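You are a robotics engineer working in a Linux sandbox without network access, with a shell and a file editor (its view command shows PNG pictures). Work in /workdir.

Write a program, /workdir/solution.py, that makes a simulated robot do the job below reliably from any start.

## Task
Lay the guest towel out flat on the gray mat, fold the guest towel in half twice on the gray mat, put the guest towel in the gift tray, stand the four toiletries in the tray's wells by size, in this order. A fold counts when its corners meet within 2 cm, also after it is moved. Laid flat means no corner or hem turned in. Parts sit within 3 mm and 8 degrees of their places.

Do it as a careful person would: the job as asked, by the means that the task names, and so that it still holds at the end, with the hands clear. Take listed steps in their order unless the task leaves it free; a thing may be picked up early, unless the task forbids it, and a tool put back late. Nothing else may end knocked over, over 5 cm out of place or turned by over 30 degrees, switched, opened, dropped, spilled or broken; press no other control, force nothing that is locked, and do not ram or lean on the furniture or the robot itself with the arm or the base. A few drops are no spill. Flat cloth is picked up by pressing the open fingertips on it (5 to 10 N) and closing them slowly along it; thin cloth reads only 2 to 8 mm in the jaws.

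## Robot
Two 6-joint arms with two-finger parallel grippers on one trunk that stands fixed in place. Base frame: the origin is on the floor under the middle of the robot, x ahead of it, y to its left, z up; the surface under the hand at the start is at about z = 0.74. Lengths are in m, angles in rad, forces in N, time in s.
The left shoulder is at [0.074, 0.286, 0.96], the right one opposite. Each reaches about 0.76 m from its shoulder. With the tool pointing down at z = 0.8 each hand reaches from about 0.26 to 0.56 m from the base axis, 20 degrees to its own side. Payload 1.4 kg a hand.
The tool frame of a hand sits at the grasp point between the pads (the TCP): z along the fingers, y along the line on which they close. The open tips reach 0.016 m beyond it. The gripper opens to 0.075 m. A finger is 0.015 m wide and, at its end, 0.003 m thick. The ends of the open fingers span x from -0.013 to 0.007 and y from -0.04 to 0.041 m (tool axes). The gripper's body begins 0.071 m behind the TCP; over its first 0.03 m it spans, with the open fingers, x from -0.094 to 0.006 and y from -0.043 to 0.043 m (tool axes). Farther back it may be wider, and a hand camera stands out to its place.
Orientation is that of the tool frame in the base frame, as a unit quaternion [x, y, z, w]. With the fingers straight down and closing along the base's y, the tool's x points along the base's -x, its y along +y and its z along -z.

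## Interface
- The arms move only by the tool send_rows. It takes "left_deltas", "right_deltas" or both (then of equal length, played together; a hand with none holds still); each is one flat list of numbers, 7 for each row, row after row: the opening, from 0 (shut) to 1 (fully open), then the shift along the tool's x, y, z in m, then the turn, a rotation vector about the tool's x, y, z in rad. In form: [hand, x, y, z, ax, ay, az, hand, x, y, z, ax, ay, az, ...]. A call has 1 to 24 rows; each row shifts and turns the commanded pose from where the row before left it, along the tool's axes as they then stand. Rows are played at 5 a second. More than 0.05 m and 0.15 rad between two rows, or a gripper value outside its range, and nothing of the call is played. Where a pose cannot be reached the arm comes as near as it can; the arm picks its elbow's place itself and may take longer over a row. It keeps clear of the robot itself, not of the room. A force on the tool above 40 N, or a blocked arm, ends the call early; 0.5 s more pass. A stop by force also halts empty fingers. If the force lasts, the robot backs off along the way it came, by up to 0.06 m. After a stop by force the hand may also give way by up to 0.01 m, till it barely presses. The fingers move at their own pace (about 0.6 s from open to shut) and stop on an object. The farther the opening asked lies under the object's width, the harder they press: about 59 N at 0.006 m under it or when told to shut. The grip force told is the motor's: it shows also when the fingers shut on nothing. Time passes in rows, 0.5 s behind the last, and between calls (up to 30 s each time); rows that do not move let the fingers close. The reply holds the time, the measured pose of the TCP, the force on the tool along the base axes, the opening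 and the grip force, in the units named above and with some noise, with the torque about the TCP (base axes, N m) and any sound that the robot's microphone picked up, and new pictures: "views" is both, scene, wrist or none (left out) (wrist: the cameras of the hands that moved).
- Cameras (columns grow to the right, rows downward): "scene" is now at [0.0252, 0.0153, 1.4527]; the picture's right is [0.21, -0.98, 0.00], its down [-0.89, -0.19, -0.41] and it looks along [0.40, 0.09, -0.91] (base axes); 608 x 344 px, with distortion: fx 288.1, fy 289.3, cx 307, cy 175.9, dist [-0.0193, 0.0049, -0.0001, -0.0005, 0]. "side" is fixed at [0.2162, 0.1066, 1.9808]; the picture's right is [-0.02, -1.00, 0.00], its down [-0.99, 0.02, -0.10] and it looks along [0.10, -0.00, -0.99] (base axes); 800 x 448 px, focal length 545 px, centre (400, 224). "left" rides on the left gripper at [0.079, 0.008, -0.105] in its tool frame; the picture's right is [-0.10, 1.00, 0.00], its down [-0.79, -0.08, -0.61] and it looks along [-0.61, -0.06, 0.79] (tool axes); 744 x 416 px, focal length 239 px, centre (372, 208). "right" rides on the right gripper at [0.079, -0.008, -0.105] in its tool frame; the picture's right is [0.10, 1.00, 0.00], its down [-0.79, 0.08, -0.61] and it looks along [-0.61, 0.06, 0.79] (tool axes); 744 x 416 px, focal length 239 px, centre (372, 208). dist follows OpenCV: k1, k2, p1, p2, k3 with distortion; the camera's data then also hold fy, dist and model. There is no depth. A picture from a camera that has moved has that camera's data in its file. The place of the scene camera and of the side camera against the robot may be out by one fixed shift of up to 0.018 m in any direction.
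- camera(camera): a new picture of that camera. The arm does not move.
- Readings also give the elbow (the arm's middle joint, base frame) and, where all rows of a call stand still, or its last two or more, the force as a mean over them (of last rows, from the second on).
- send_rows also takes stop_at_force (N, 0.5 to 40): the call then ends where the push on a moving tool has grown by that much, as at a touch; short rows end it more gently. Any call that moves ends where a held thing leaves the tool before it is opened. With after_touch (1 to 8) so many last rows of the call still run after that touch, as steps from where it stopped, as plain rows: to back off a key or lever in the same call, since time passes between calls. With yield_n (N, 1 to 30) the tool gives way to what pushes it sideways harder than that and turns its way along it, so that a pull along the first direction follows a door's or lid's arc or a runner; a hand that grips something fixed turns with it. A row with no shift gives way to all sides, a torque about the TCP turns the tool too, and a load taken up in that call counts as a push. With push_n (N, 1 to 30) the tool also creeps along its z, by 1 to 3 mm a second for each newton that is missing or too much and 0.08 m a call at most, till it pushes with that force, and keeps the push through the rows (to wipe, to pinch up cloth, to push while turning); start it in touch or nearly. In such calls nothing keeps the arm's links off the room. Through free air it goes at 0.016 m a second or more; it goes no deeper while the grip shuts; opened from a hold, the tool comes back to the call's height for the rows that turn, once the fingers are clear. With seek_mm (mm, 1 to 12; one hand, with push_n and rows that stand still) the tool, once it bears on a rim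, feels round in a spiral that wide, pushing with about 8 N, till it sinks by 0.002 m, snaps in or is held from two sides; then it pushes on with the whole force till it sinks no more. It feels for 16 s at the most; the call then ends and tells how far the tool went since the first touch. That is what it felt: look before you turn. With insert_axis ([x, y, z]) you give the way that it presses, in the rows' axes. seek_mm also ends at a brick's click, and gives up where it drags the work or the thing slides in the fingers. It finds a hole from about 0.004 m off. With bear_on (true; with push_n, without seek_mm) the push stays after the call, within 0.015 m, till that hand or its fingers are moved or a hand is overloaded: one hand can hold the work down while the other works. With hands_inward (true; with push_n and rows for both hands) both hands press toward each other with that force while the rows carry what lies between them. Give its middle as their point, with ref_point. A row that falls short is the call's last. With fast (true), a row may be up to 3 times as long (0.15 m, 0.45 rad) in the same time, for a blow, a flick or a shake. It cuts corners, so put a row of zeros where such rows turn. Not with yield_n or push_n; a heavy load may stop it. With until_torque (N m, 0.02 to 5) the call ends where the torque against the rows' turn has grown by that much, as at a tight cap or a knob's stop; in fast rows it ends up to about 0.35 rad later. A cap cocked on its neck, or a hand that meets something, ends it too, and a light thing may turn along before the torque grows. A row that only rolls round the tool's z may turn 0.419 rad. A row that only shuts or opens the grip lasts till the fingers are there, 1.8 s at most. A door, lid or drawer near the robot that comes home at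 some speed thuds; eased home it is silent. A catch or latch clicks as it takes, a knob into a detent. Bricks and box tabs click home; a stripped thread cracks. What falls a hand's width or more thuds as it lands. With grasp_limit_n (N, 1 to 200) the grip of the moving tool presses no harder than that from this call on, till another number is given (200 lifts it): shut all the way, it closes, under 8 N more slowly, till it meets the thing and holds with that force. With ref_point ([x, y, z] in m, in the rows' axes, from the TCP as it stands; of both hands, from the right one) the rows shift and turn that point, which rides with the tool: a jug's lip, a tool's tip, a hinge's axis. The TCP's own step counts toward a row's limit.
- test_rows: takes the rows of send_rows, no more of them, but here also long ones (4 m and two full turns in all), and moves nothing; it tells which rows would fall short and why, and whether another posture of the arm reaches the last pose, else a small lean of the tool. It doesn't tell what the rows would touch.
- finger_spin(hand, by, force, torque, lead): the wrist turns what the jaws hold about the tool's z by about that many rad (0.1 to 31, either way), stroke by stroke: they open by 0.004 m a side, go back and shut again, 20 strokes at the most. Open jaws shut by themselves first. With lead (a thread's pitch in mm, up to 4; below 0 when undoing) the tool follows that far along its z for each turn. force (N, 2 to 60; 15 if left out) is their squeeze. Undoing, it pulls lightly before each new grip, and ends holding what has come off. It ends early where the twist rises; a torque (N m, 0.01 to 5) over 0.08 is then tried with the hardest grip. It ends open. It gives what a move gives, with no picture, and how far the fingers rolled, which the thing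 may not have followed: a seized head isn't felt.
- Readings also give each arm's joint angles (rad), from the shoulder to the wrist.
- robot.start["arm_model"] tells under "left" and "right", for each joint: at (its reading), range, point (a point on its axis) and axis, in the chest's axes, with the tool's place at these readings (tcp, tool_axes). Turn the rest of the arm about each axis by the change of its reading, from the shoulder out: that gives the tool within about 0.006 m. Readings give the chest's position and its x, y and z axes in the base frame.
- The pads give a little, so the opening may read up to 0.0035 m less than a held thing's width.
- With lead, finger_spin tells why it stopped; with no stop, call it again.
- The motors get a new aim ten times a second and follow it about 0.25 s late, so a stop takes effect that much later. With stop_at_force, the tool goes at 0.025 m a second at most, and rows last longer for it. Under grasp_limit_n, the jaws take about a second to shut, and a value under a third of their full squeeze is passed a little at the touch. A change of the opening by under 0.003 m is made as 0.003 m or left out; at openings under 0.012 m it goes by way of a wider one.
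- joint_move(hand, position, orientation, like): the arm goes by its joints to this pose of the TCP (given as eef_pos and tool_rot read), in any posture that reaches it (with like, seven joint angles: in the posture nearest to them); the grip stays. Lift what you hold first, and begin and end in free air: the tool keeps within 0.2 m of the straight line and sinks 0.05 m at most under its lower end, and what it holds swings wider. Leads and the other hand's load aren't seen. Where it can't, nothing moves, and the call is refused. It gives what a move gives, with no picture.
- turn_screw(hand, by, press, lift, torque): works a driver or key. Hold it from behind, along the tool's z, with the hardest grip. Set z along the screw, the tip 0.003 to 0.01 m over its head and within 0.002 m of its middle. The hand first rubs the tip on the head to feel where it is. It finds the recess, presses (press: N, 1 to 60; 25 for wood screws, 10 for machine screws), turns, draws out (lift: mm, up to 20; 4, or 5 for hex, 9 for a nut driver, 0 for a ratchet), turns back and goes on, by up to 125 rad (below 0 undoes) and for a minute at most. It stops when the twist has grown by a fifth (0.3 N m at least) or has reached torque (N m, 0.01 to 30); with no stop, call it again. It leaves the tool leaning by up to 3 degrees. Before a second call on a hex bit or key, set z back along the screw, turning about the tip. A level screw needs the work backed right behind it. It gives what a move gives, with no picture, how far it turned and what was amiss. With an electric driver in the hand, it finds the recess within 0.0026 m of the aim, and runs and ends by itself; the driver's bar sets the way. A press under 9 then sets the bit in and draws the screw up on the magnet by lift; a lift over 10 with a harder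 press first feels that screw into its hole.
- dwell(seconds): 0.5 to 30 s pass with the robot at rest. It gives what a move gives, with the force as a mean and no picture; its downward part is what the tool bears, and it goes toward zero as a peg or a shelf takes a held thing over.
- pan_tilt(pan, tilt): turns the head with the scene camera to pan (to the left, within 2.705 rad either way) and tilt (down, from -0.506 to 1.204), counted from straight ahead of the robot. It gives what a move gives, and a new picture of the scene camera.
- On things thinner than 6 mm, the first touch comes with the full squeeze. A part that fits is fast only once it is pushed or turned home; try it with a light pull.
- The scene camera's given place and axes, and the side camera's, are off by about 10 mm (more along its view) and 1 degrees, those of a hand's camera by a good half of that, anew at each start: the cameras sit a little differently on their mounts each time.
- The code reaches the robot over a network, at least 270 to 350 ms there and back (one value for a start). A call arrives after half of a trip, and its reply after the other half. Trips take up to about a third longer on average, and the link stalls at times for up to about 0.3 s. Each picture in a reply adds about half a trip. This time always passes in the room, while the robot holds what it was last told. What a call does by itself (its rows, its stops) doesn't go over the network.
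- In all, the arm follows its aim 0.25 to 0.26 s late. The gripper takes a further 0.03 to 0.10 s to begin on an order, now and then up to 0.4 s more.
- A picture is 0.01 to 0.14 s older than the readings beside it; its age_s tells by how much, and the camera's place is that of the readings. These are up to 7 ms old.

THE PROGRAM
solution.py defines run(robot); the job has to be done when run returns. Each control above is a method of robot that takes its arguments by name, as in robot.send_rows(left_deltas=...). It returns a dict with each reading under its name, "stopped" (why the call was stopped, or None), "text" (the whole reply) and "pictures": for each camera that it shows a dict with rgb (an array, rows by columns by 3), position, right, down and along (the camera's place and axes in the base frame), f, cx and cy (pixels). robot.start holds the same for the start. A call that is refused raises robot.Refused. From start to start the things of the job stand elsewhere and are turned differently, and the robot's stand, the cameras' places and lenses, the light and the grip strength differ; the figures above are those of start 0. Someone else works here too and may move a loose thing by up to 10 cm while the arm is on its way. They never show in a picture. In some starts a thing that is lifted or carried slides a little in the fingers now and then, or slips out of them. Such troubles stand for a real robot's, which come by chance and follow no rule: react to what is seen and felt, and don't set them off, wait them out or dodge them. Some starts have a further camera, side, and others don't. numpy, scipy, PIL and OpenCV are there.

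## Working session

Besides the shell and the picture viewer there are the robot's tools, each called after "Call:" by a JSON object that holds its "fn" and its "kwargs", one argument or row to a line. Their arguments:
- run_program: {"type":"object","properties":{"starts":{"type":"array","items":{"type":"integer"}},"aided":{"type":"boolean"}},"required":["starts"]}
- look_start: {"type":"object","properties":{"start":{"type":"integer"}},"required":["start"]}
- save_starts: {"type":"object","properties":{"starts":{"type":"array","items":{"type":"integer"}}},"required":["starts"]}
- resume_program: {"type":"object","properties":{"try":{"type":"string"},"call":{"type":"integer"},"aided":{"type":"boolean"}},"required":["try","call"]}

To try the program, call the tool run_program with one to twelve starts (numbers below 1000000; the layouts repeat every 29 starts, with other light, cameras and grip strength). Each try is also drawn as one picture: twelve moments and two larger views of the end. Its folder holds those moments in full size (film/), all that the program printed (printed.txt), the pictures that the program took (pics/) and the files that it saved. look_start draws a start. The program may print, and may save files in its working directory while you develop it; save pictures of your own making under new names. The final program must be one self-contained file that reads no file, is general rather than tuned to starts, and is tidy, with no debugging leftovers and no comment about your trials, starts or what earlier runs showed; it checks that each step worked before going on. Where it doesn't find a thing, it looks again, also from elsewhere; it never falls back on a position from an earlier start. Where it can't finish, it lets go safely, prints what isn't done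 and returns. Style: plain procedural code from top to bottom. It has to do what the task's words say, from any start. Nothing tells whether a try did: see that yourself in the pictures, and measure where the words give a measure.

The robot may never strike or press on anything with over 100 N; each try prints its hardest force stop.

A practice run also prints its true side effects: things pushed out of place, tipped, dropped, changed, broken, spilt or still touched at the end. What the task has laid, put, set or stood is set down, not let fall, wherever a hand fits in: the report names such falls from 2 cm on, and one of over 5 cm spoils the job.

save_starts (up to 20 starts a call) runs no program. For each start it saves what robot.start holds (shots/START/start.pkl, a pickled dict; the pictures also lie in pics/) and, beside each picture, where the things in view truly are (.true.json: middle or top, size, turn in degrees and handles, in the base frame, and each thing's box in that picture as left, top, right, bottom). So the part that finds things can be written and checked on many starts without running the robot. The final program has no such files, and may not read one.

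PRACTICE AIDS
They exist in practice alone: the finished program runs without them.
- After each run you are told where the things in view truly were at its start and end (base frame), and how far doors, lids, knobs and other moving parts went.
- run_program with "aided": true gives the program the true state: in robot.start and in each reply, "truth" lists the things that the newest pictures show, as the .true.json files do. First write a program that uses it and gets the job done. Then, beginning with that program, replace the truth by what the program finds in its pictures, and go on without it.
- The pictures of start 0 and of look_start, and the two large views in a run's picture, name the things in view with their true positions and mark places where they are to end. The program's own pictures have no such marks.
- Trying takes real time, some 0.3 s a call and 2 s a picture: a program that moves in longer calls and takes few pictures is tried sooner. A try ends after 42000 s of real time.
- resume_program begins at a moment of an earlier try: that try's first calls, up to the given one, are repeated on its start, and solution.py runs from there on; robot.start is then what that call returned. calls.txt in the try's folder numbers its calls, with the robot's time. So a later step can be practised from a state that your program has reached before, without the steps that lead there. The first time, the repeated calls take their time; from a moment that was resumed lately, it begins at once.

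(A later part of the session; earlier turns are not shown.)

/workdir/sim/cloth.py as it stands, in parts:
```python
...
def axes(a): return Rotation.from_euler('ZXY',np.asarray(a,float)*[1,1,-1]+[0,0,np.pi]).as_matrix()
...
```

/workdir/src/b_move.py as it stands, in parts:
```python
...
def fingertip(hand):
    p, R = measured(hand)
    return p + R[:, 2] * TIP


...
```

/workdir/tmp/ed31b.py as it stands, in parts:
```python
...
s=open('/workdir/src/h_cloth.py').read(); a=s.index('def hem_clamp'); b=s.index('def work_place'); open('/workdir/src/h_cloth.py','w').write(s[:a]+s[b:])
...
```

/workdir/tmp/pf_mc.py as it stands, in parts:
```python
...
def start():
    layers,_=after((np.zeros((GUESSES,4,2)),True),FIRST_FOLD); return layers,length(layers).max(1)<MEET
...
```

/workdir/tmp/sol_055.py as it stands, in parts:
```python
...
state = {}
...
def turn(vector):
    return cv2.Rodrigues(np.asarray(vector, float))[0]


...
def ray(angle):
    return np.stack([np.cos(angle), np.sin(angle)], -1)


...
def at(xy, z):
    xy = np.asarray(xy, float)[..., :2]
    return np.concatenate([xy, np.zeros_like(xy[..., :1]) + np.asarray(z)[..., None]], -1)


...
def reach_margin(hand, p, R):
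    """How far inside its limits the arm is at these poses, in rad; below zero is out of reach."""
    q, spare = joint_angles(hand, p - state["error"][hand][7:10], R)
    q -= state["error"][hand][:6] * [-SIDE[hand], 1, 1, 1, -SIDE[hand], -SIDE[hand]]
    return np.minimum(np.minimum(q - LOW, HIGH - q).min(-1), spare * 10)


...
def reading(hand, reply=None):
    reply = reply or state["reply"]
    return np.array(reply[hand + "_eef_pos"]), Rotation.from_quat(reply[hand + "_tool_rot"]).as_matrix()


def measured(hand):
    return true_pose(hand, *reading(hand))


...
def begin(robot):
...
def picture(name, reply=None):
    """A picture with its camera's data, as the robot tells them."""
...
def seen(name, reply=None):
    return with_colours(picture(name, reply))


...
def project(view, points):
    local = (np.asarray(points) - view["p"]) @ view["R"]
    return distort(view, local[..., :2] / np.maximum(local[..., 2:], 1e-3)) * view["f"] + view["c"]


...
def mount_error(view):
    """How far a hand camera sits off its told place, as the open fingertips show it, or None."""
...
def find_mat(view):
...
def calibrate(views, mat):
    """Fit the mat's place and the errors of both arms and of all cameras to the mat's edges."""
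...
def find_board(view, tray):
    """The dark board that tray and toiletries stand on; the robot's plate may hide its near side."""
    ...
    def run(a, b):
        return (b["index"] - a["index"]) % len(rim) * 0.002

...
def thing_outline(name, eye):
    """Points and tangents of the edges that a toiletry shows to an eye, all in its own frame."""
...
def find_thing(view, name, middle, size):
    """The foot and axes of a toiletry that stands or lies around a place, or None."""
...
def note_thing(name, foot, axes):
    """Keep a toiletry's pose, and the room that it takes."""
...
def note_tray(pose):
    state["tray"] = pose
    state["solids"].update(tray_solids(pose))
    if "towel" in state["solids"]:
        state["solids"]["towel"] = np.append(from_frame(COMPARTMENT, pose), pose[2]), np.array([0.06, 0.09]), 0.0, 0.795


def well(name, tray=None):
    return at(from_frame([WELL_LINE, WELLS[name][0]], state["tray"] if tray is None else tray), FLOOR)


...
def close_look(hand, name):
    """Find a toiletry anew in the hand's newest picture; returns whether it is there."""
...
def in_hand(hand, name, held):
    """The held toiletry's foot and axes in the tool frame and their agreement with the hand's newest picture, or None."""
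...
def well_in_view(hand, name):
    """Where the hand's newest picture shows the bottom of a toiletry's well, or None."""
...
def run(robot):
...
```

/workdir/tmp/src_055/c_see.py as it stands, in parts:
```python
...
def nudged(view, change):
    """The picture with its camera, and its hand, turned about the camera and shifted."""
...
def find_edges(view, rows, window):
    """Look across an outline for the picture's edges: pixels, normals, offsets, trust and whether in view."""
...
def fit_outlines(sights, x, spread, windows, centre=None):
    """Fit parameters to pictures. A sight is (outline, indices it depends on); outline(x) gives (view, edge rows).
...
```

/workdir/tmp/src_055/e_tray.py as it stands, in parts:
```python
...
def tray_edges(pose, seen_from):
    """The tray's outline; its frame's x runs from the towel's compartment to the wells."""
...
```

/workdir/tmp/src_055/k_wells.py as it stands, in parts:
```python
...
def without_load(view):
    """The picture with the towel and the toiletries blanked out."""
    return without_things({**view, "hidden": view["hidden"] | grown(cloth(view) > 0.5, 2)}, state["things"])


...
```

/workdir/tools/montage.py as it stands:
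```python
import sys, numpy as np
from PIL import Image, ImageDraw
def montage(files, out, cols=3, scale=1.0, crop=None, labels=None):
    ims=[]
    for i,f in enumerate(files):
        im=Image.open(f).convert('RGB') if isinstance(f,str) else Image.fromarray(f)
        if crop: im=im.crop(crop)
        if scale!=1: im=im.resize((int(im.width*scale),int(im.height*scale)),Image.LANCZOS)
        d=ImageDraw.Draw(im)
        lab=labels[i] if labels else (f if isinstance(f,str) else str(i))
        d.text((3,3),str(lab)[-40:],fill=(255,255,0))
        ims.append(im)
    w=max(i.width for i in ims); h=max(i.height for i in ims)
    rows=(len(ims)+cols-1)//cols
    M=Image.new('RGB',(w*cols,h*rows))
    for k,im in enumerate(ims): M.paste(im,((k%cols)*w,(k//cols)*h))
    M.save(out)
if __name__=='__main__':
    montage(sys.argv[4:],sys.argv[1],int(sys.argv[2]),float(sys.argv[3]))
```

```bash
cd /workdir && cat src/d_survey.py; cat tools/fake_resume.py
```

```text
# ---------------------------------------------------------------- the table

MAT, MAT_TOP = np.array([0.2, 0.45]), 0.7413
PARK = {"left": (np.array([0.09, 0.55, 0.98]), tool_axes(1.4)), "right": (np.array([0.26, -0.48, 0.98]), tool_axes(-0.4))}
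TOUR = {"left": [(0.40, 0.30, 0.98, 0.0, 0.45), (0.33, 0.10, 0.94, -1.6, 0.0), (0.25, 0.50, 0.92, -0.6, 0.0),
                 (0.38, 0.46, 0.94, 1.8, 0.25)],
        "right": [(0.36, -0.33, 0.98, 0.0, 0.45), (0.33, -0.28, 0.94, 1.4, 0.0), (0.26, 0.04, 0.93, 0.2, 0.2),
                  (0.38, 0.10, 0.94, 2.2, 0.55)]}
ARM_SPREAD = np.array([0.012, 0.012, 0.012, 0.06, 0.05, 0.06, 0.03, 0.004, 0.007, 0.005, 0.01, 0.01, 0.01])
PLAY = np.array([0.005] * 3 + [0.001] * 3)
HEAD_SPREAD = np.array([0.015] * 3 + [0.015] * 3)


def plan_grid(cell, low=(0.0, -0.6), high=(0.9, 1.0)):
    return np.stack(np.meshgrid(np.arange(low[0], high[0], cell), np.arange(low[1], high[1], cell), indexing="ij"), -1)


def in_frame(points, pose):
    """Points in the frame of something that lies at pose (x, y, heading)."""
    d = np.asarray(points)[..., :2] - pose[:2]
    return np.stack([d @ ray(pose[2]), d @ left_of(ray(pose[2]))], -1)


def from_frame(points, pose):
    points = np.asarray(points, float)
    return pose[:2] + points[..., :1] * ray(pose[2]) + points[..., 1:2] * left_of(ray(pose[2]))


def box_distance(local, half):
    d = np.abs(local) - half
    return length(np.maximum(d, 0)) + np.minimum(d.max(-1), 0)


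def best_match(layers, grid, pattern, size, angles):
    """The pose at which a pattern (weights for each layer, by place in its own frame) fits best, and its score."""
    cell = grid[1, 0, 0] - grid[0, 0, 0]
    span = np.arange(-int(size / cell), int(size / cell) + 1) * cell
    local = np.stack(np.meshgrid(span, span, indexing="ij"), -1)
    best = -np.inf, None
    for angle in angles:
        weights = pattern(in_frame(local, np.array([0.0, 0.0, angle])))
        score = sum(cv2.filter2D(layer, -1, w.astype(np.float32), borderType=cv2.BORDER_CONSTANT)
                    for layer, w in zip(layers, weights))
        if score.max() > best[0]:
            best = score.max(), np.append(grid[np.unravel_index(score.argmax(), score.shape)], angle)
    return best[1], best[0]


def share(mask):
    return mask / max(mask.sum(), 1)


def find_mat(view):
    grid = plan_grid(0.008)
    wood = sample(ramp(view["yellow"], 0.15, 0.3), project(view, at(grid, TABLE)))

    def pattern(local):
        d = box_distance(local, MAT)
        return [share((d > 0) & (d < 0.024)) - 0.5 * share((d < 0) & (d > -0.024)) - 2 * share(d < 0)]
    pose, score = best_match([wood], grid, pattern, 0.55, np.radians(np.arange(-20, 21, 2)))
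    return pose if score > 0.25 else None


def rectangle_edges(pose, half, z, channel, inward, count=24):
    corners = at(from_frame(half * np.array([[1, 1], [-1, 1], [-1, -1], [1, -1]]), pose), z)
    return np.vstack([straight_edge(a, b, at(left_of(unit(b - a)), 0.0) * inward, channel, count=count)
                      for a, b in zip(corners, np.roll(corners, -1, 0))])


def calibrate(views, mat):
    """Fit the mat's place and the errors of both arms and of all cameras to the mat's edges."""
    slots = {"scene": np.arange(3, 9), "left": np.arange(9, 22), "right": np.arange(22, 35)}
    home = {h: reading(h, state["robot"].start) for h in HANDS}
    home_lines = {h: joint_lines(h, *home[h]) for h in HANDS}

    def error_of(name, x):
        error = x[slots[name]]
        if name in HANDS:
            error[7:10] += home[name][0] + error[7:10] - true_pose(name, *home[name], error, home_lines[name])[0]
        return error

    def sights(with_tray):
        found = []
        for k, view in enumerate(views):
            own = 38 + 6 * k + np.arange(6)
            used = np.concatenate([np.arange(3), slots[view["name"]], own, [35, 36, 37]])
            bright = np.percentile(view["light"][view["yellow"] >= np.percentile(view["yellow"], 85)], 75)
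            shaded = view["hidden"] | (view["light"] < bright - 0.6) | (view["maps"][TRAY] > 0.7)

            def posed(x, view=view, own=own):
                return nudged(placed(view, error_of(view["name"], x)), x[own] * (view["name"] in HANDS))
            found.append((lambda x, posed=posed, shaded=shaded: (
                {**posed(x), "hidden": shaded}, rectangle_edges(x[:3], MAT, MAT_TOP, WARM, 1, 50)), used))
            if with_tray:
                found.append((lambda x, posed=posed, eye=posed(x)["p"]: (posed(x), tray_edges(x[35:38], eye)[::2]), used))
        return found
    spread = np.concatenate([[0.03] * 3, HEAD_SPREAD, ARM_SPREAD, ARM_SPREAD, [0.03] * 3, *[PLAY] * len(views)])
    x = np.append(mat, np.zeros(len(spread) - 3))
    centre = x.copy()
    x, counts = fit_outlines(sights(False), x, spread, (40, 28, 18, 11, 7, 4))
    state["mat"] = x[:3]
    tray = find_tray(placed(views[0], error_of("scene", x)))
    if tray is not None:
        x[35:38] = centre[35:38] = tray
        x = fit_outlines(sights(True), x, spread, (5, 4, 3), centre)[0]
    names = np.array([view["name"] for view in views])
    if any(counts[names == name, 1].sum() < 0.3 * counts[names == name, 0].sum() for name in slots):
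        return False
    state.update(mat=x[:3], head=error_of("scene", x), error={h: error_of(h, x) for h in HANDS})
    state["aim"] = {h: true_pose(h, *state["sent"][h]) for h in HANDS}
    state["tray"] = None if tray is None else x[35:38]
    for name in slots:
        tints = []
        for view in (placed(view) for view in views if view["name"] == name):
            pixels = project(view, at(from_frame(plan_grid(0.02, -MAT + 0.03, MAT - 0.03), x[:3]), TABLE))
            free = (sample(view["hidden"], pixels, 1.0) == 0) & (sample(view["light"], pixels) > 4.3)
            tint = np.column_stack([sample(view["red"], pixels[free]), sample(view["yellow"], pixels[free])])
            tints.append(tint[length(tint) < 0.15] + view["cast"])
        if len(np.vstack(tints)) > 20:
            state["cast"][name] = tuple(np.median(np.vstack(tints), 0))
    return True


def survey():
    """Show the mat to all cameras, and learn from its edges how arms and cameras really stand."""
    state["robot"].pan_tilt(pan=0.3, tilt=1.1)
    replies = []
    for stops in zip(*TOUR.values()):
        paths = {h: [step(stop[:3], tool_axes(stop[3], stop[4], bearing(h, stop)), JAW), step()]
                 for h, stop in zip(TOUR, stops)}
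        if not move(paths, speed=0.1, views="wrist"):
            return False
        replies.append(state["reply"])
    move({h: [step(*PARK[h])] for h in HANDS}, speed=0.1)
    scene = look("scene")
    views = [scene]
    for hand in HANDS:
        lightest = np.max([reply["pictures"][hand]["rgb"] for reply in replies], 0)
        error = mount_error({**picture(hand, replies[0]), "rgb": lightest})
        if error is None:
            return False
        state["mount"][hand] = error
        views += [seen(hand, reply) for reply in replies]
    mat = find_mat(scene)
    return mat is not None and calibrate(views, mat)

# smoke test of a resumed experiment: fake_resume.py run call
import sys; run,call=sys.argv[1],int(sys.argv[2]); n=int(run.split('start')[-1]); sys.argv=sys.argv[:1]
exec(open('/workdir/tools/fake.py').read())
import env
d=f'/workdir/tmp/fake_start{n}'; os.system(f'rm -rf {d}; mkdir -p {d}/pics; cp /workdir/tmp/queue.json /workdir/tmp/queue.bak'); os.chdir(d)
sp=importlib.util.spec_from_file_location('sol','/workdir/solution.py');m=importlib.util.module_from_spec(sp);sp.loader.exec_module(m)
f=Fake(n,m); tr=env.trace(run); e=[e for e in tr if e['n']==call][0]; truth=[x['reply']['truth'] for x in tr if x['n']<=call+1 and env.things(x['reply']).get('guest towel')][-1]
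f.r={**f.r,**e['reply'],'pictures':{}}; f.start={**f.start,**f.r,'pictures':f.start['pictures']}
c=np.array(env.things({'truth':truth})['guest towel']['own_corners']); f.towel=lambda:(c[:,:2],c[:,:2])
try: m.run(f); print('ok sim',f.r['time_s']-e['reply']['time_s'],'calls',f.k)
finally: os.system('cp /workdir/tmp/queue.bak /workdir/tmp/queue.json')
```

Call:
{"fn": "save_starts", "kwargs": {
  "starts": [10240]
}}

```text
shots/10240: start.pkl, pics/000_scene.true.json, pics/000_right.true.json, pics/000_left.true.json, pics/000_side.true.json
```

```bash
cd /workdir && ls runs/055_start10240/pics | head -30 | tr '\n' ' '; head -12 runs/055_start10240/calls.txt; sed -n 140,260p src/c_see.py
```

```text
000_left.json 000_left.png 000_right.json 000_right.png 000_scene.json 000_scene.png 000_side.json 000_side.png 001_scene.json 001_scene.png 002_left.json 002_left.png 002_right.json 002_right.png 003_left.json 003_left.png 003_right.json 003_right.png 004_left.json 004_left.png 004_right.json 004_right.png 006_left.json 006_left.png 006_right.json 006_right.png 009_scene.json 009_scene.png 011_scene.json 011_scene.png 1 1.4 s pan_tilt
2 3.2 s send_rows
3 5.6 s send_rows
4 8.2 s send_rows
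5 11.2 s send_rows
6 14.1 s send_rows
7 14.5 s camera
8 18.9 s send_rows
9 19.3 s camera
10 19.8 s camera
11 21.1 s camera
12 25.1 s send_rows
        foot = labels[-1][labels[-1] > 0]
        if not len(foot):
            return None
        ys, xs = np.nonzero(labels == np.bincount(foot).argmax())
        if ys.min() < 4:
            return None
        x = xs[ys <= ys.min() + 2].mean()
        line = ys.min() + np.linspace(-4, 4, 81)
        column = ndimage.map_coordinates(part, [line, np.full(81, x)], order=1)
        tips.append((x + x0, line[np.argmax(column < (column[0] + column[-1]) / 2)] + 130))
    return np.array(tips)


def mount_error(view):
    """How far a hand camera sits off its told place, as the open fingertips show it, or None."""
    pixels = fingertip_pixels(view["rgb"])
    if pixels is None:
        return None
    p, R = view["told"]
    d = rays({**view, "R": R}, pixels)
    span = np.array([0.0, view["jaw"] + 0.0032, 0.0])
    depth = np.linalg.lstsq(np.column_stack([-d[0], d[1]]), span, rcond=None)[0]
    error = NEAR_TIP - p - depth @ d / 2
    return error if length(depth[1] * d[1] - depth[0] * d[0] - span) < 0.002 and length(error) < 0.035 else None


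# ---------------------------------------------------------------- fitting outlines

def edge(points, tangents, falling, channel, shown=True):
    """Points of an outline; the picture's channel falls across it toward `falling`."""
    rows = np.zeros((len(points), 11))
    rows[:, :3], rows[:, 3:6], rows[:, 6:9], rows[:, 9], rows[:, 10] = points, tangents, falling, channel, shown
    return rows


def straight_edge(a, b, falling, channel, shown=True, count=24):
    return edge(a + np.outer(np.linspace(0.03, 0.97, count), b - a), unit(b - a), falling, channel, shown)


def find_edges(view, rows, window):
    """Look across an outline for the picture's edges: pixels, normals, offsets, trust and whether in view."""
    pixels = project(view, rows[:, :3])
    normals = unit(left_of(project(view, rows[:, :3] + 1e-3 * rows[:, 3:6]) - pixels))
    normals *= np.sign(((project(view, rows[:, :3] + 1e-3 * rows[:, 6:9]) - pixels) * normals).sum(1))[:, None]
    along = np.arange(-window - 3, window + 3.1, 0.5)
    track = pixels[:, None] + normals[:, None] * along[:, None]
    blocked = sample(view["hidden"], track, 1.0) > 0
    profile = np.zeros(blocked.shape, np.float32)
    for channel in np.unique(rows[:, 9]).astype(int):
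        profile[rows[:, 9] == channel] = sample(view["maps"][channel], track[rows[:, 9] == channel])
    blur = 1.5 + window / 8
    fall = -2.5 * blur * ndimage.gaussian_filter1d(profile, blur, axis=1, order=1)
    fall[ndimage.maximum_filter1d(blocked, int(5 * blur), axis=1)] = 0
    score = np.minimum(fall, 0.5 + 0.1 * fall) * np.exp(-0.7 * (along / window) ** 2)
    score[(fall < np.roll(fall, 1, 1)) | (fall < np.roll(fall, -1, 1))] = -1
    best = np.argmax(score[:, 4:-4], 1) + 4
    before, peak, after = (fall[np.arange(len(rows)), best + k] for k in (-1, 0, 1))
    offsets = along[best] + np.clip(0.25 * (before - after) / np.minimum(before - 2 * peak + after, -1e-6), -1, 1)
    in_view = rows[:, 10] * ~blocked[:, len(along) // 2] * ((rows[:, :3] - view["p"]) @ view["R"][:, 2] > 0.03)
    return pixels, normals, offsets, ramp(peak, 0.08, 0.3) * in_view, in_view


def fit_outlines(sights, x, spread, windows, centre=None):
    """Fit parameters to pictures. A sight is (outline, indices it depends on); outline(x) gives (view, edge rows).

    Returns the parameters, and for each sight how many points are in view and how many lie on an edge."""
    x = np.array(x, float)
    centre = x.copy() if centre is None else centre
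    for window in windows:
        slopes, offsets, trust, counts = [], [], [], []
        for outline, used in sights:
            view, rows = outline(x)
            pixels, normals, offset, weight, in_view = find_edges(view, rows, window)
            slope = np.zeros((len(rows), len(x)))
            for k in used:
                near_view, near_rows = outline(x + 1e-5 * (np.arange(len(x)) == k))
                slope[:, k] = ((project(near_view, near_rows[:, :3]) - pixels) * normals).sum(1) / 1e-5
            slopes.append(slope * (weight > 0)[:, None])
            offsets.append(offset)
            trust.append(weight)
            counts.append((in_view.sum(), (weight * (np.abs(offset) < 1.5)).sum()))
        J, offset, weight = np.vstack(slopes), np.concatenate(offsets), np.concatenate(trust)
        prior = np.diag((max(window / 2, 1.5) / np.asarray(spread)) ** 2)
        change = np.zeros(len(x))
        for scale in (1.0, 0.6, 0.4, 0.3):
            w = weight / (1 + ((offset - J @ change) / (scale * window)) ** 2) ** 2
            change = np.linalg.solve(J.T @ (J * w[:, None]) + prior, J.T @ (w * offset) - prior @ (x - centre))
        x += change
    return x, np.array(counts)
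```

```bash
cd /workdir && cat > tools/offline.py <<'E'
# rebuild the program's state from the pictures of an unaided run
import sys,json,pickle,glob,os,importlib.util,numpy as np
from PIL import Image
from scipy.spatial.transform import Rotation
np.set_printoptions(precision=4,suppress=True,linewidth=200)
def load(path):
    sp=importlib.util.spec_from_file_location('sol',path);m=importlib.util.module_from_spec(sp);sp.loader.exec_module(m);return m
class Run:
    def __init__(s,m,run):
        s.m=m; s.P=f'/workdir/runs/{run}/pics'; n=int(run.split('start')[-1]); s.start=pickle.load(open(f'/workdir/shots/{n}/start.pkl','rb'))
        s.rel={}
        for h in m.HANDS:
            c=s.start['pictures'][h]; p,R=m.reading(h,s.start); C=np.column_stack([c['right'],c['down'],c['along']]); s.rel[h]=R.T@(np.array(c['position'])-p),R.T@C
        s.Refused=Exception
    def reply(s,i,jaw=0.075):
        r={**s.start,'pictures':{}}
        for f in glob.glob(f'{s.P}/{i:03d}_*.json'):
            name=f.split('_')[-1][:-5]; j=json.load(open(f)); j['rgb']=np.array(Image.open(f[:-4]+'png').convert('RGB')); r['pictures'][name]=j
            if name in s.rel:
                C=np.column_stack([j['right'],j['down'],j['along']]); R=Rotation.from_matrix(C@s.rel[name][1].T); r[name+'_tool_rot']=R.as_quat(); r[name+'_eef_pos']=np.array(j['position'])-R.as_matrix()@s.rel[name][0]; r[name+'_grip_width']=jaw
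        return r
    def survey(s):
        m=s.m; m.begin(s)
        ids=sorted(int(os.path.basename(f)[:3]) for f in glob.glob(s.P+'/???_left.png'))[1:5]
        sc=[i for i in sorted(int(os.path.basename(f)[:3]) for f in glob.glob(s.P+'/???_scene.png')) if i>ids[-1]][0]
        replies=[s.reply(i) for i in ids]; scene=m.seen('scene',s.reply(sc)); views=[scene]
        for h in m.HANDS:
            lightest=np.max([r['pictures'][h]['rgb'] for r in replies],0)
            m.state['mount'][h]=m.mount_error({**m.picture(h,replies[0]),'rgb':lightest}); views+=[m.seen(h,r) for r in replies]
        ok=m.calibrate(views,m.find_mat(scene)); m.note_tray(m.state['tray'])
        b=m.find_board(m.seen('scene',s.reply(sc)),m.state['tray'])
        if b is not None: m.state['solids']['board']=b,m.BOARD_HALF,0.0,m.BOARD_TOP
        return ok
E
cat > tmp/v55.py <<'E'
import sys; sys.path.insert(0,'/workdir/tools')
from offline import *
import cv2
m=load('/workdir/tmp/sol_055.py'); r=Run(m,'055_start10240'); print(r.survey()); S=m.state
print(S['mount'],S['error'],S['tray'],S['cast'])
for n in ('pot','tube'): m.note_thing(n,m.well(n),np.eye(3))
pickle.dump({k:S[k] for k in ('error','head','cast','mat','mount','tray','solids','things')},open('/workdir/tmp/st10240.pkl','wb'))
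S['reply']=r.reply(565); v=m.seen('right'); found=m.find_thing(v,'vial',np.array([0.3,-0.13]),0.13); m.note_thing('vial',*found)
S['reply']=r.reply(566); print(m.close_look('right','vial'),S['things']['vial'])
S['reply']=r.reply(569,0.028); (p,R),(foot,axes)=m.measured('right'),S['things']['vial']
pitch=np.arctan2(*(R.T@axes)[::2,2]); held=(R.T@(foot-p)*[1,0,1],m.turn([0,pitch,0]),0.0); print('prior',held[0],held[1][:,2])
ims=[]
for i in [569,571,572,573,574,576,577,578,580,581,583,584,585,587,588,590,591,593]:
    S['reply']=r.reply(i,0.028); held=m.in_hand('right','vial',held); b=m.well_in_view('right','vial') if i>569 else np.zeros(3); p,R=m.measured('right')
    print(i,'held',held[0],held[1][:,2],round(held[2],2),'foot-bottom',None if b is None else ((p+R@held[0]-b)*1000).round(1),'tray',S['tray'],'margin',m.reach_margin('right',p,R).round(2))
    v=m.seen('right'); im=cv2.resize(v['rgb'],None,fx=4,fy=4,interpolation=cv2.INTER_CUBIC); foot,axes=S['things']['vial']
    pts=m.thing_outline('vial',(v['p']-foot)@axes)[0]@axes.T+foot
    for q in m.project(v,pts): cv2.circle(im,tuple(int(x) for x in (q+.5)*4),1,(0,255,0),-1)
    if b is not None:
        for q in m.project(v,b+m.at(m.ray(np.arange(40)*np.pi/20)*0.0153,m.STRIP_TOP-m.FLOOR)): cv2.circle(im,tuple(int(x) for x in (q+.5)*4),1,(0,255,255),-1)
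    ims.append(im[280:1040,1200:1800])
from montage import montage
montage([ims[k] for k in (1,2,4,7,9,12)],'/workdir/tmp/m1.png',3)
E
python tmp/v55.py
```

```text
True
{'left': array([-0.004 ,  0.0032,  0.0014]), 'right': array([-0.0071, -0.0004,  0.0039])} {'left': array([ 0.0079, -0.0042,  0.0009,  0.0973, -0.0081,  0.0832, -0.0052,  0.0193, -0.0169, -0.0036, -0.0097,  0.0099, -0.008 ]), 'right': array([ 0.0044, -0.0007,  0.0009, -0.033 ,  0.0404,  0.0163,  0.0428, -0.0102, -0.0073,  0.0097, -0.0016, -0.0084, -0.0019])} [ 0.4496 -0.0521  4.7638] {'scene': (np.float32(0.016059488), np.float32(0.024052594)), 'left': (np.float32(0.035050176), np.float32(0.024359701)), 'right': (np.float32(-0.086007655), np.float32(-0.03556939))}
True (array([ 0.2986, -0.0786,  0.7475]), array([[ 1.    ,  0.    ,  0.0009],
       [ 0.    ,  1.    , -0.0019],
       [-0.0009,  0.0019,  1.    ]]))
prior [-0.0744  0.      0.0677] [-0.2051 -0.     -0.9787]Traceback (most recent call last):
  File "/workdir/tmp/v55.py", line 15, in <module>
    print(i,'held',held[0],held[1][:,2],round(held[2],2),'foot-bottom',None if b is None else ((p+R@held[0]-b)*1000).round(1),'tray',S['tray'],'margin',m.reach_margin('right',p,R).round(2))
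                   ~~~~^^^
TypeError: 'NoneType' object is not subscriptable
```

```bash
cd /workdir && python - <<'E'
s=open('tmp/v55.py').read()
s=s.replace("S['reply']=r.reply(565); v=m.seen('right'); found=m.find_thing(v,'vial',np.array([0.3,-0.13]),0.13)","S['reply']=r.reply(569); tip=m.fingertip('right'); print(tip); S['reply']=r.reply(565); v=m.seen('right'); found=m.find_thing(v,'vial',tip[:2],0.04)")
s=s.replace("print(m.close_look('right','vial'),S['things']['vial'])","m.note_thing('balm',np.array([.2986,-.0786,.7475]),np.eye(3)); print(m.close_look('right','vial'),S['things']['vial'])")
open('tmp/v55.py','w').write(s)
E
python tmp/v55.py; python - <<'E'
import json
for t in json.load(open('/workdir/shots/10240/pics/000_side.true.json'))['things']: print({k:v for k,v in t.items() if k in('name','centre','size','yaw')})
E
```

```text
True
{'left': array([-0.004 ,  0.0032,  0.0014]), 'right': array([-0.0071, -0.0004,  0.0039])} {'left': array([ 0.0079, -0.0042,  0.0009,  0.0973, -0.0081,  0.0832, -0.0052,  0.0193, -0.0169, -0.0036, -0.0097,  0.0099, -0.008 ]), 'right': array([ 0.0044, -0.0007,  0.0009, -0.033 ,  0.0404,  0.0163,  0.0428, -0.0102, -0.0073,  0.0097, -0.0016, -0.0084, -0.0019])} [ 0.4496 -0.0521  4.7638] {'scene': (np.float32(0.016059488), np.float32(0.024052594)), 'left': (np.float32(0.035050176), np.float32(0.024359701)), 'right': (np.float32(-0.086007655), np.float32(-0.03556939))}
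[ 0.2874 -0.162   0.7826]
True (array([ 0.2854, -0.1668,  0.7529]), array([[ 1.    ,  0.    ,  0.0092],
       [ 0.    ,  1.    , -0.0052],
       [-0.0092,  0.0052,  0.9999]]))
prior [0.0111 0.     0.044 ] [-0.2042 -0.     -0.9789]
569 held [ 0.011  -0.0005  0.0427] [-0.1949  0.0162 -0.9807] 0.65 foot-bottom [ 286.  -167.1  754.2] tray [ 0.4496 -0.0521  4.7638] margin 0.75
571 held [ 0.0113 -0.0005  0.0429] [-0.1964  0.0207 -0.9803] 0.59 foot-bottom [-3.7  2.8 54.4] tray [ 0.4471 -0.0544  4.7644] margin 0.52
572 held [ 0.0114 -0.0005  0.0429] [-0.1981  0.0213 -0.98  ] 0.61 foot-bottom [ 8.8 -4.2 17.3] tray [ 0.4394 -0.0534  4.77  ] margin 0.66
573 held [ 0.0115 -0.0004  0.0429] [-0.2018  0.0187 -0.9793] 0.58 foot-bottom [ 0.9  1.6 15.5] tray [ 0.4385 -0.0528  4.77  ] margin 0.69
574 held [ 0.0117 -0.0004  0.0429] [-0.2036  0.0188 -0.9789] 0.57 foot-bottom [ 0.5  1.3 19.6] tray [ 0.4377 -0.0532  4.7704] margin 0.69
576 held [ 0.0112 -0.0003  0.0431] [-0.198   0.0173 -0.9801] 0.62 foot-bottom [-0.4  0.1 17.5] tray [ 0.4376 -0.0523  4.7701] margin 0.69
577 held [ 0.011  -0.0003  0.0431] [-0.1938  0.0164 -0.9809] 0.61 foot-bottom [-1.4  2.4 19.1] tray [ 0.438  -0.0528  4.7703] margin 0.69
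578 held [ 0.0111 -0.0002  0.043 ] [-0.1938  0.014  -0.9809] 0.62 foot-bottom [-1.8  0.9 18.6] tray [ 0.4381 -0.053   4.7713] margin 0.68
580 held [ 0.0111 -0.0002  0.043 ] [-0.1942  0.0141 -0.9809] 0.62 foot-bottom [-2.2  0.8 18.6] tray [ 0.438  -0.0529  4.7704] margin 0.68
581 held [ 0.0114 -0.0002  0.0429] [-0.1977  0.0146 -0.9802] 0.6 foot-bottom [ 2.9 -0.5 18.6] tray [ 0.4375 -0.0529  4.7716] margin 0.67
583 held [ 0.0116 -0.0002  0.0429] [-0.2019  0.0135 -0.9793] 0.6 foot-bottom [ 1.1 -0.9 17.4] tray [ 0.4374 -0.0524  4.7721] margin 0.67
584 held [ 0.011  -0.0001  0.0432] [-0.195   0.0119 -0.9807] 0.6 foot-bottom [-4.2 -1.  16. ] tray [ 0.4386 -0.0527  4.7716] margin 0.69
585 held [ 0.0113 -0.0002  0.043 ] [-0.1968  0.0122 -0.9804] 0.58 foot-bottom [ 3.2 -1.5 21.1] tray [ 0.4379 -0.0529  4.7709] margin 0.67
587 held [ 0.0112 -0.      0.043 ] [-0.1966  0.0102 -0.9804] 0.62 foot-bottom [-4.1 -2.5 17.5] tray [ 0.4386 -0.0531  4.771 ] margin 0.68
588 held [0.0112 0.     0.0431] [-0.196   0.0094 -0.9806] 0.61 foot-bottom [-0.5 -0.9 19.2] tray [ 0.4378 -0.0533  4.7706] margin 0.68
590 held [0.0111 0.0001 0.0431] [-0.1958  0.0075 -0.9806] 0.62 foot-bottom [-1.6 -1.4 19. ] tray [ 0.438  -0.0525  4.7702] margin 0.67
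591 held [ 0.011  -0.0002  0.0432] [-0.1957  0.0114 -0.9806] 0.6 foot-bottom [-0.2  2.4 18.6] tray [ 0.4377 -0.0526  4.7727] margin 0.67
593 held [ 0.011  -0.0001  0.0431] [-0.1942  0.01   -0.9809] 0.58 foot-bottom [-1.1  2.3 17.8] tray [ 0.4381 -0.0524  4.7716] margin 0.67
{'name': 'guest towel', 'centre': [0.443, 0.432, 0.761]}
{'name': 'gray mat', 'size': [0.89, 0.39], 'yaw': -90.0}
{'name': 'gift tray', 'size': [0.17, 0.23], 'yaw': -87.0}
{'name': 'gift tray', 'centre': [0.454, -0.042, 0.762], 'size': [0.254, 0.24, 0.024], 'yaw': -87.0}
{'name': 'hand cream pot', 'centre': [0.285, -0.033, 0.774], 'size': [0.051, 0.051, 0.047], 'yaw': -87.0}
{'name': 'rose oil vial', 'centre': [0.292, -0.159, 0.785], 'size': [0.029, 0.029, 0.07], 'yaw': -87.0}
{'name': 'bath salts tube', 'centre': [0.281, 0.047, 0.779], 'size': [0.037, 0.037, 0.058], 'yaw': -87.0}
{'name': 'balm stick', 'centre': [0.298, -0.115, 0.783], 'size': [0.022, 0.022, 0.066], 'yaw': 85.0}
{'name': 'black prep board', 'centre': [0.414, -0.044, 0.745], 'size': [0.27, 0.33, 0.01], 'yaw': -87.0}
```

View /workdir/tmp/m1.png

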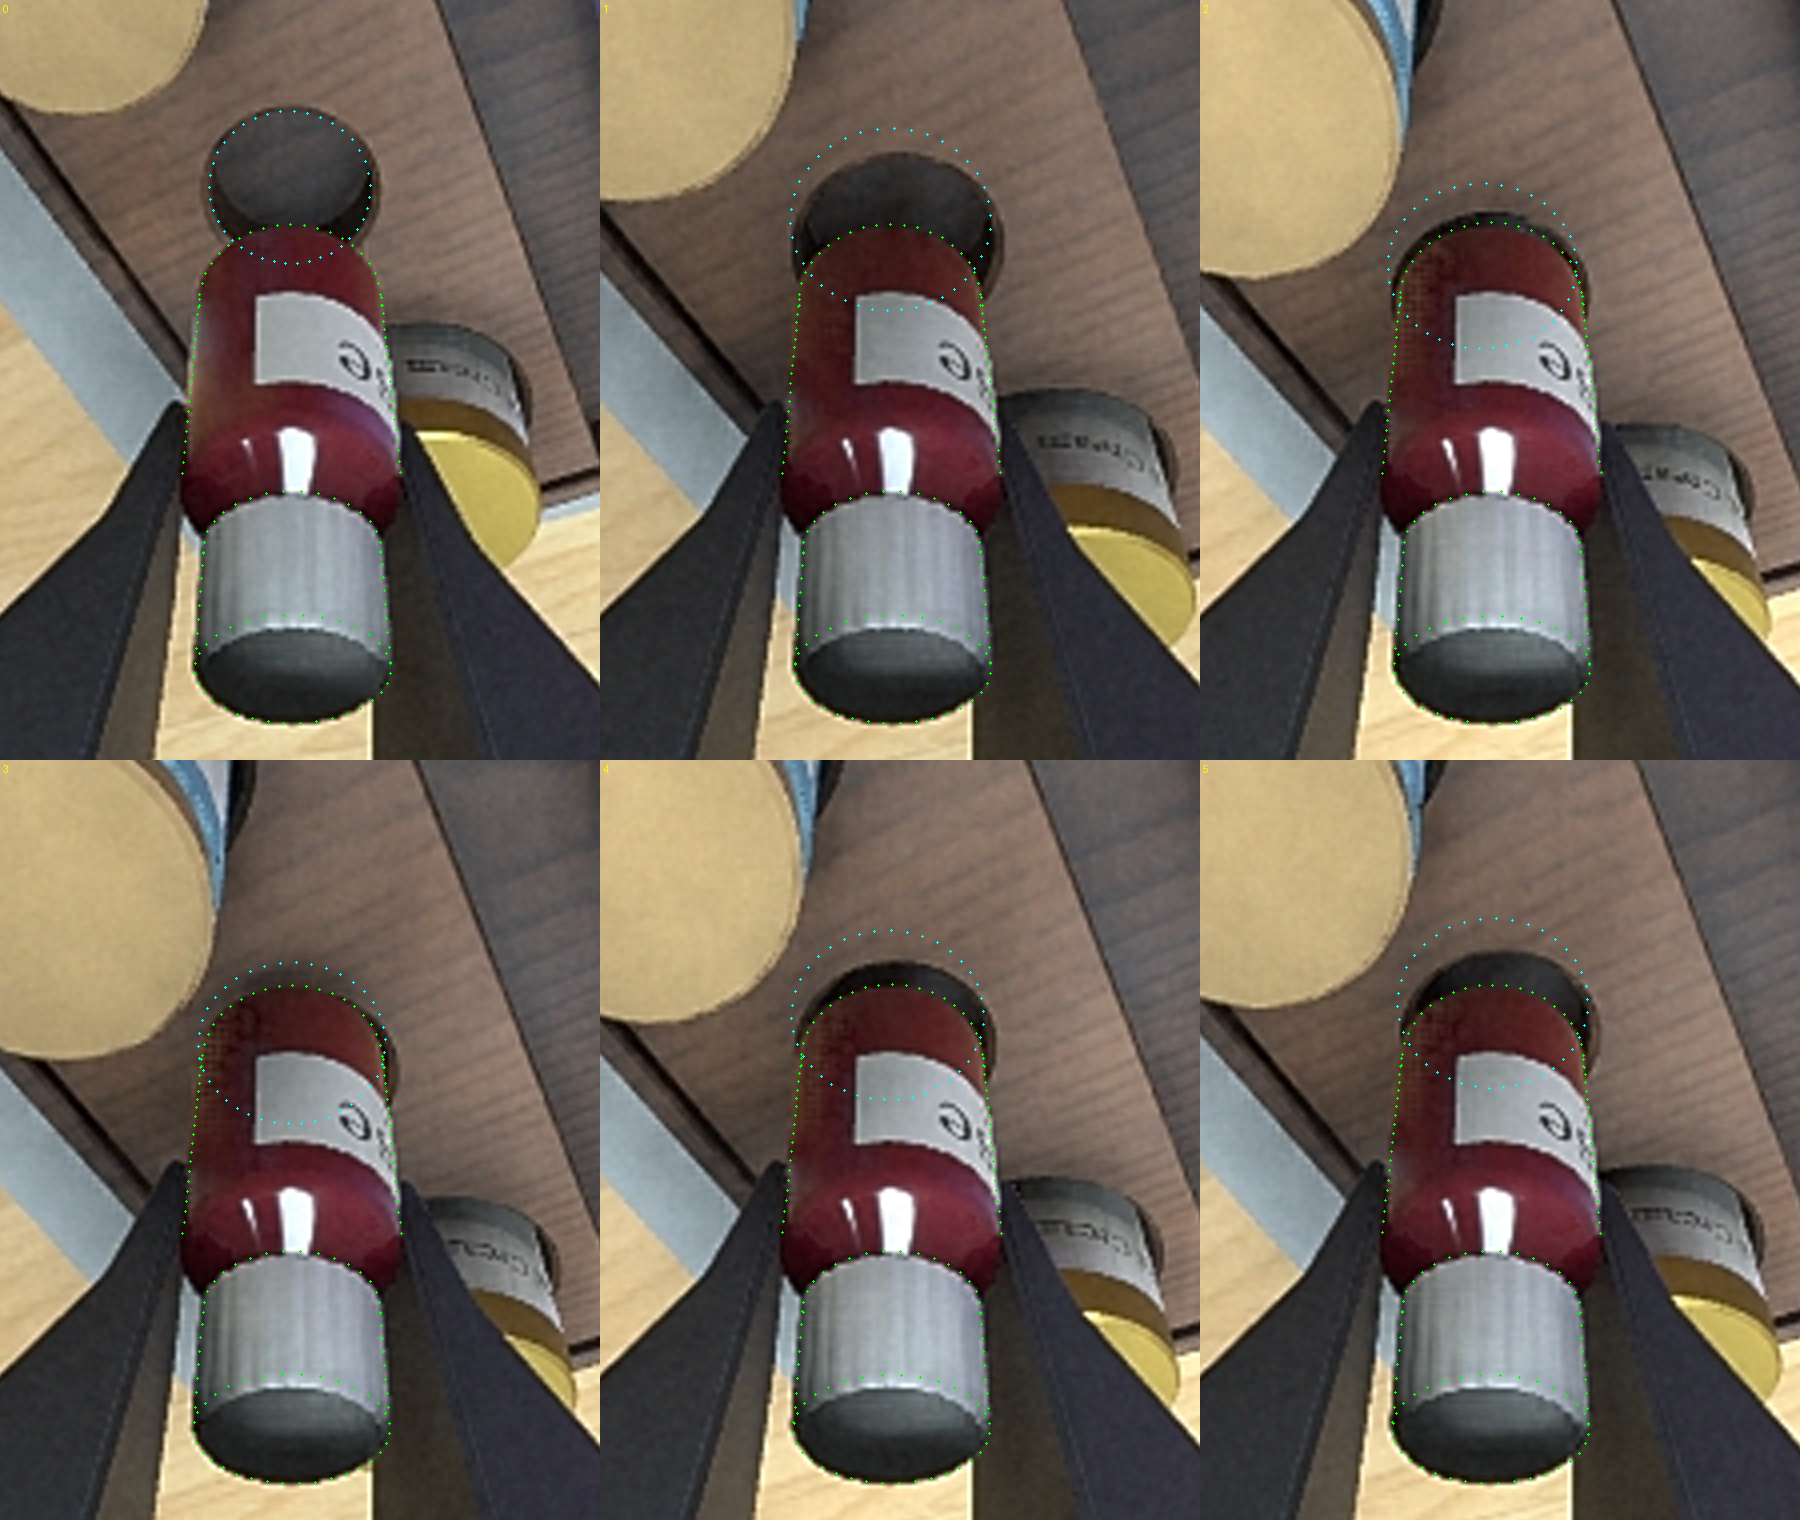

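```bash
cd /workdir && cat > tmp/v56.py <<'E'
exec(open('/workdir/tmp/v55.py').read().split('ims=[]')[0])
ims=[]
def show(i):
    view=m.without_load(m.seen('right'))
    def sight(x): return m.nudged(view,np.array([x[4],x[5],0,0,0,-x[3]])),m.tray_edges(x[:3],view['p'])
    x0=np.append(S['tray'],[0,0,0])
    x,counts=m.fit_outlines([(sight,range(6))],x0,[0.015,0.015,0.05,0.005,0.012,0.012],(16,11,8,5,3,2)); print(i,x-x0,counts)
    im=view['rgb'].copy(); im[view['hidden']]//=2; im=cv2.resize(im,None,fx=2,fy=2,interpolation=cv2.INTER_CUBIC)
    v,rows=sight(x); px,n,off,w,iv=m.find_edges(v,rows,3)
    for q,a,b in zip(px,w,iv):
        if b: cv2.circle(im,tuple(int(t) for t in (q+.5)*2),2,(0,255,0) if a>.3 else (255,0,0),-1)
    ims.append(im[:600,300:]); m.note_tray(x[:3])
for i in [569,571,572,573,574]:
    S['reply']=r.reply(i,0.028); held=m.in_hand('right','vial',held)
    if i>569: show(i)
from montage import montage
montage(ims,'/workdir/tmp/m1.png',2,0.8)
E
python tmp/v56.py | tail -4
```

```text
571 [-0.0024 -0.0023  0.0006 -0.004   0.0041 -0.0019] [[108. 104.]]
572 [-0.0077  0.001   0.0056 -0.0005 -0.001  -0.0001] [[86. 72.]]
573 [-0.001   0.0006  0.      0.0004 -0.0016  0.0012] [[86. 74.]]
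574 [-0.0007 -0.0004  0.0004  0.0006 -0.001   0.0017] [[97. 75.]]
```

View /workdir/tmp/m1.png

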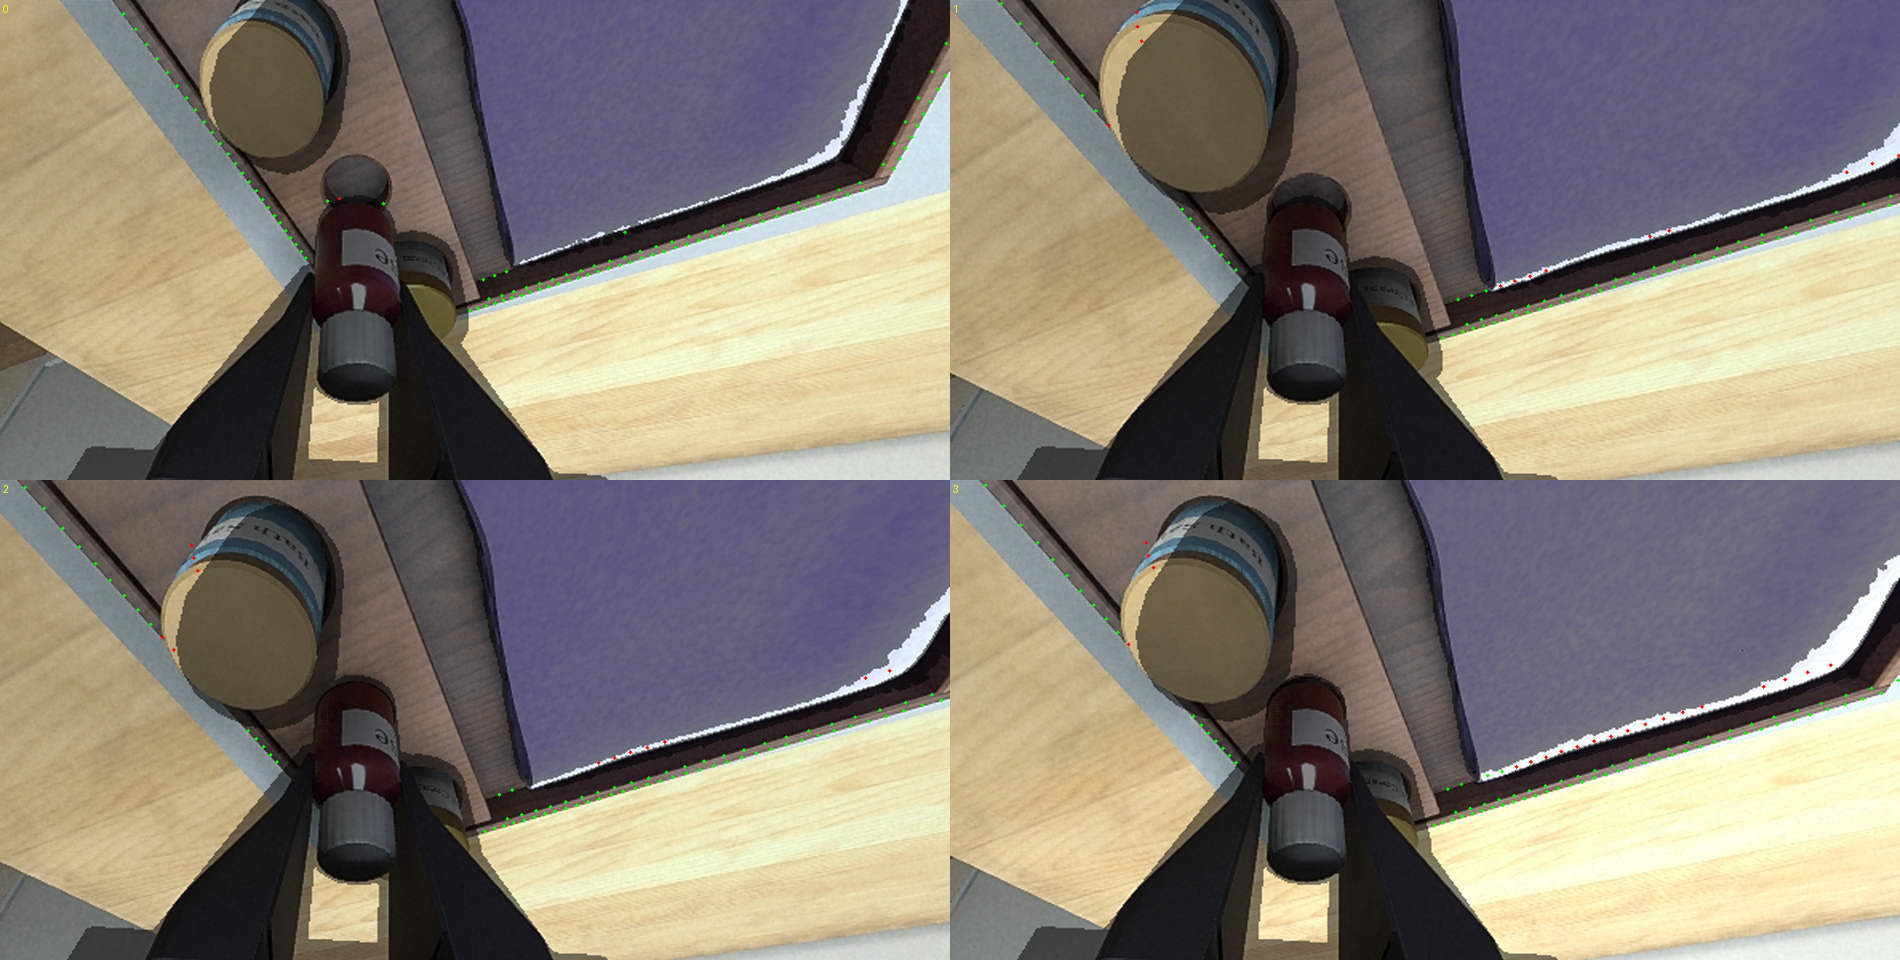

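```bash
cd /workdir && cat runs/055_start10156/printed.txt; ls runs/055_start10156/pics/*.png | xargs -n1 basename | tr '\n' ' ' | tail -c 2200; cat src/i_meet.py
```

```text
At 207 s the towel is: halved
At 233 s the towel is: askew
At 683 s the towel is: halved
At 746 s the towel is: folded
At 754 s the towel is: ready
At 799 s the towel is: in the tray
At 808 s the towel is: done
Done.
000_left.png 000_right.png 000_scene.png 000_side.png 001_scene.png 002_left.png 002_right.png 003_left.png 003_right.png 004_left.png 004_right.png 006_left.png 006_right.png 009_scene.png 010_scene.png 011_scene.png 012_scene.png 013_left.png 031_scene.png 032_left.png 032_right.png 059_scene.png 060_left.png 060_right.png 088_scene.png 089_left.png 089_right.png 100_left.png 100_right.png 101_left.png 101_right.png 102_left.png 102_right.png 105_left.png 105_right.png 106_left.png 106_right.png 107_right.png 111_scene.png 119_scene.png 120_left.png 121_left.png 123_scene.png 124_scene.png 125_left.png 140_scene.png 141_left.png 141_right.png 165_scene.png 172_scene.png 173_left.png 173_right.png 196_scene.png 197_left.png 206_right.png 215_right.png 224_right.png 233_right.png 234_right.png 252_scene.png 253_left.png 253_right.png 277_scene.png 278_left.png 278_right.png 300_scene.png 301_left.png 301_right.png 310_left.png 310_right.png 311_left.png 311_right.png 312_left.png 312_right.png 314_left.png 314_right.png 316_left.png 316_right.png 317_right.png 320_scene.png 327_scene.png 328_left.png 329_left.png 330_left.png 337_left.png 338_left.png 339_left.png 342_left.png 346_scene.png 347_left.png 349_scene.png 350_scene.png 351_left.png 360_scene.png 367_scene.png 368_left.png 370_scene.png 371_right.png 372_right.png 375_right.png 376_right.png 377_right.png 379_scene.png 380_right.png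 381_right.png 384_right.png 385_right.png 386_right.png 387_right.png 389_right.png 390_right.png 391_right.png 395_right.png 396_right.png 397_right.png 398_right.png 400_right.png 401_right.png 402_right.png 405_right.png 406_right.png 407_right.png 409_right.png 410_right.png 411_right.png 413_right.png 414_right.png 415_right.png 418_right.png 419_right.png 420_right.png 421_right.png 423_right.png 426_scene.png 427_scene.png 428_scene.png 429_scene.png 430_scene.png 431_right.png 

# ---------------------------------------------------------------- judging whether the corners meet

# A look from above shows only the corners that stick out. So many guesses at all four are kept: each step shifts them as
# cloth does, and each look thins them out. They are told along and across the folded towel, from the lowest layer up.
# A step's table holds, for the three upper layers, the usual shift and its spread in mm, and how far the layers move alike.
GUESSES, MEET = 30000, 0.02
FIRST_FOLD = [[-6.0, -2.0], [-11.7, 2.0], [0.0, 0.0]], [[4.4, 6.5], [4.2, 6.0], [0.0, 0.0]], 0.0
SECOND_FOLD = [[0.8, 0.0], [10.8, -5.5], [-11.3, -5.0]], [[1.2, 1.8], [5.2, 8.3], [3.3, 6.9]], [0.6, 0.8]
TURNING = [[1.1, -1.5], [1.1, -1.8], [1.1, -2.8]], 2.0, 0.4
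CARRYING = [[7.8, 1.5], [6.8, 2.8], [11.5, 7.8]], [[3.1, 4.2], [2.7, 3.7], [4.5, 4.4]], [0.55, 0.8]
JOSTLING = 0.0, 1.8, 0.4


def widest(points):
    return length(points[..., None, :] - points[..., None, :, :]).max((-1, -2))


def after(guesses, *steps):
    """Guesses at the corners, and whether these have met all along, when some more steps have been made."""
    layers, met = guesses
    for usual, spread, alike in steps:
        luck = 0.82 * DICE.standard_t(6, (GUESSES, 4, 2))
        shifts = usual + spread * (luck[:, :1] * np.sqrt(alike) + luck[:, 1:] * np.sqrt(1 - np.array(alike)))
        layers = layers + np.insert(shifts, 0, 0.0, 1) / 1000
        met = met & (widest(layers) < MEET)
    return layers, met


def first_guesses():
    """The guesses for a towel that is folded once: at either end, the upper corner against the lower one."""
    layers, _ = after((np.zeros((GUESSES, 4, 2)), True), FIRST_FOLD)
    return layers, length(layers).max(1) < MEET


def note_step(made):
    state["guesses"] = after(state["guesses"], made)


def thin_out(misfit):
    """Keep the guesses the likelier the better they fit."""
    odds = (1 + misfit ** 2 / 4) ** -3
    kept = DICE.choice(GUESSES, GUESSES, p=odds / odds.sum())
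    state["guesses"] = [part[kept] for part in state["guesses"]]


def note_look(stack, which):
    """Thin the guesses out by a look at some of the layers, the top one last: what it shows is a corner, and no other sticks out."""
    layers = state["guesses"][0][:, which]
    shown = stack[1:] - stack[0] - [0.0011, -0.0005]
    apart = (layers - layers[:, -1:] + DICE.normal(0, 0.0015, (GUESSES, 1, 2)))[:, :, None] - shown
    thin_out(np.hypot(length(apart).min(1).max(1) / 0.0025, np.maximum(apart.max(-1).min(-1).max(1), 0) / 0.002))


def note_overlap(offset):
    """Thin the guesses out by where the top corner is seen, from where the second one was seen before it was covered."""
    layers = state["guesses"][0]
    thin_out(length((layers[:, 3] - layers[:, 1] + [-0.0081, 0.0023] - offset) / [0.003, 0.0025]))


def chance(*steps):
    """How likely it is that the corners meet, also after these steps."""
    return after(state["guesses"], *steps)[1].mean()
```

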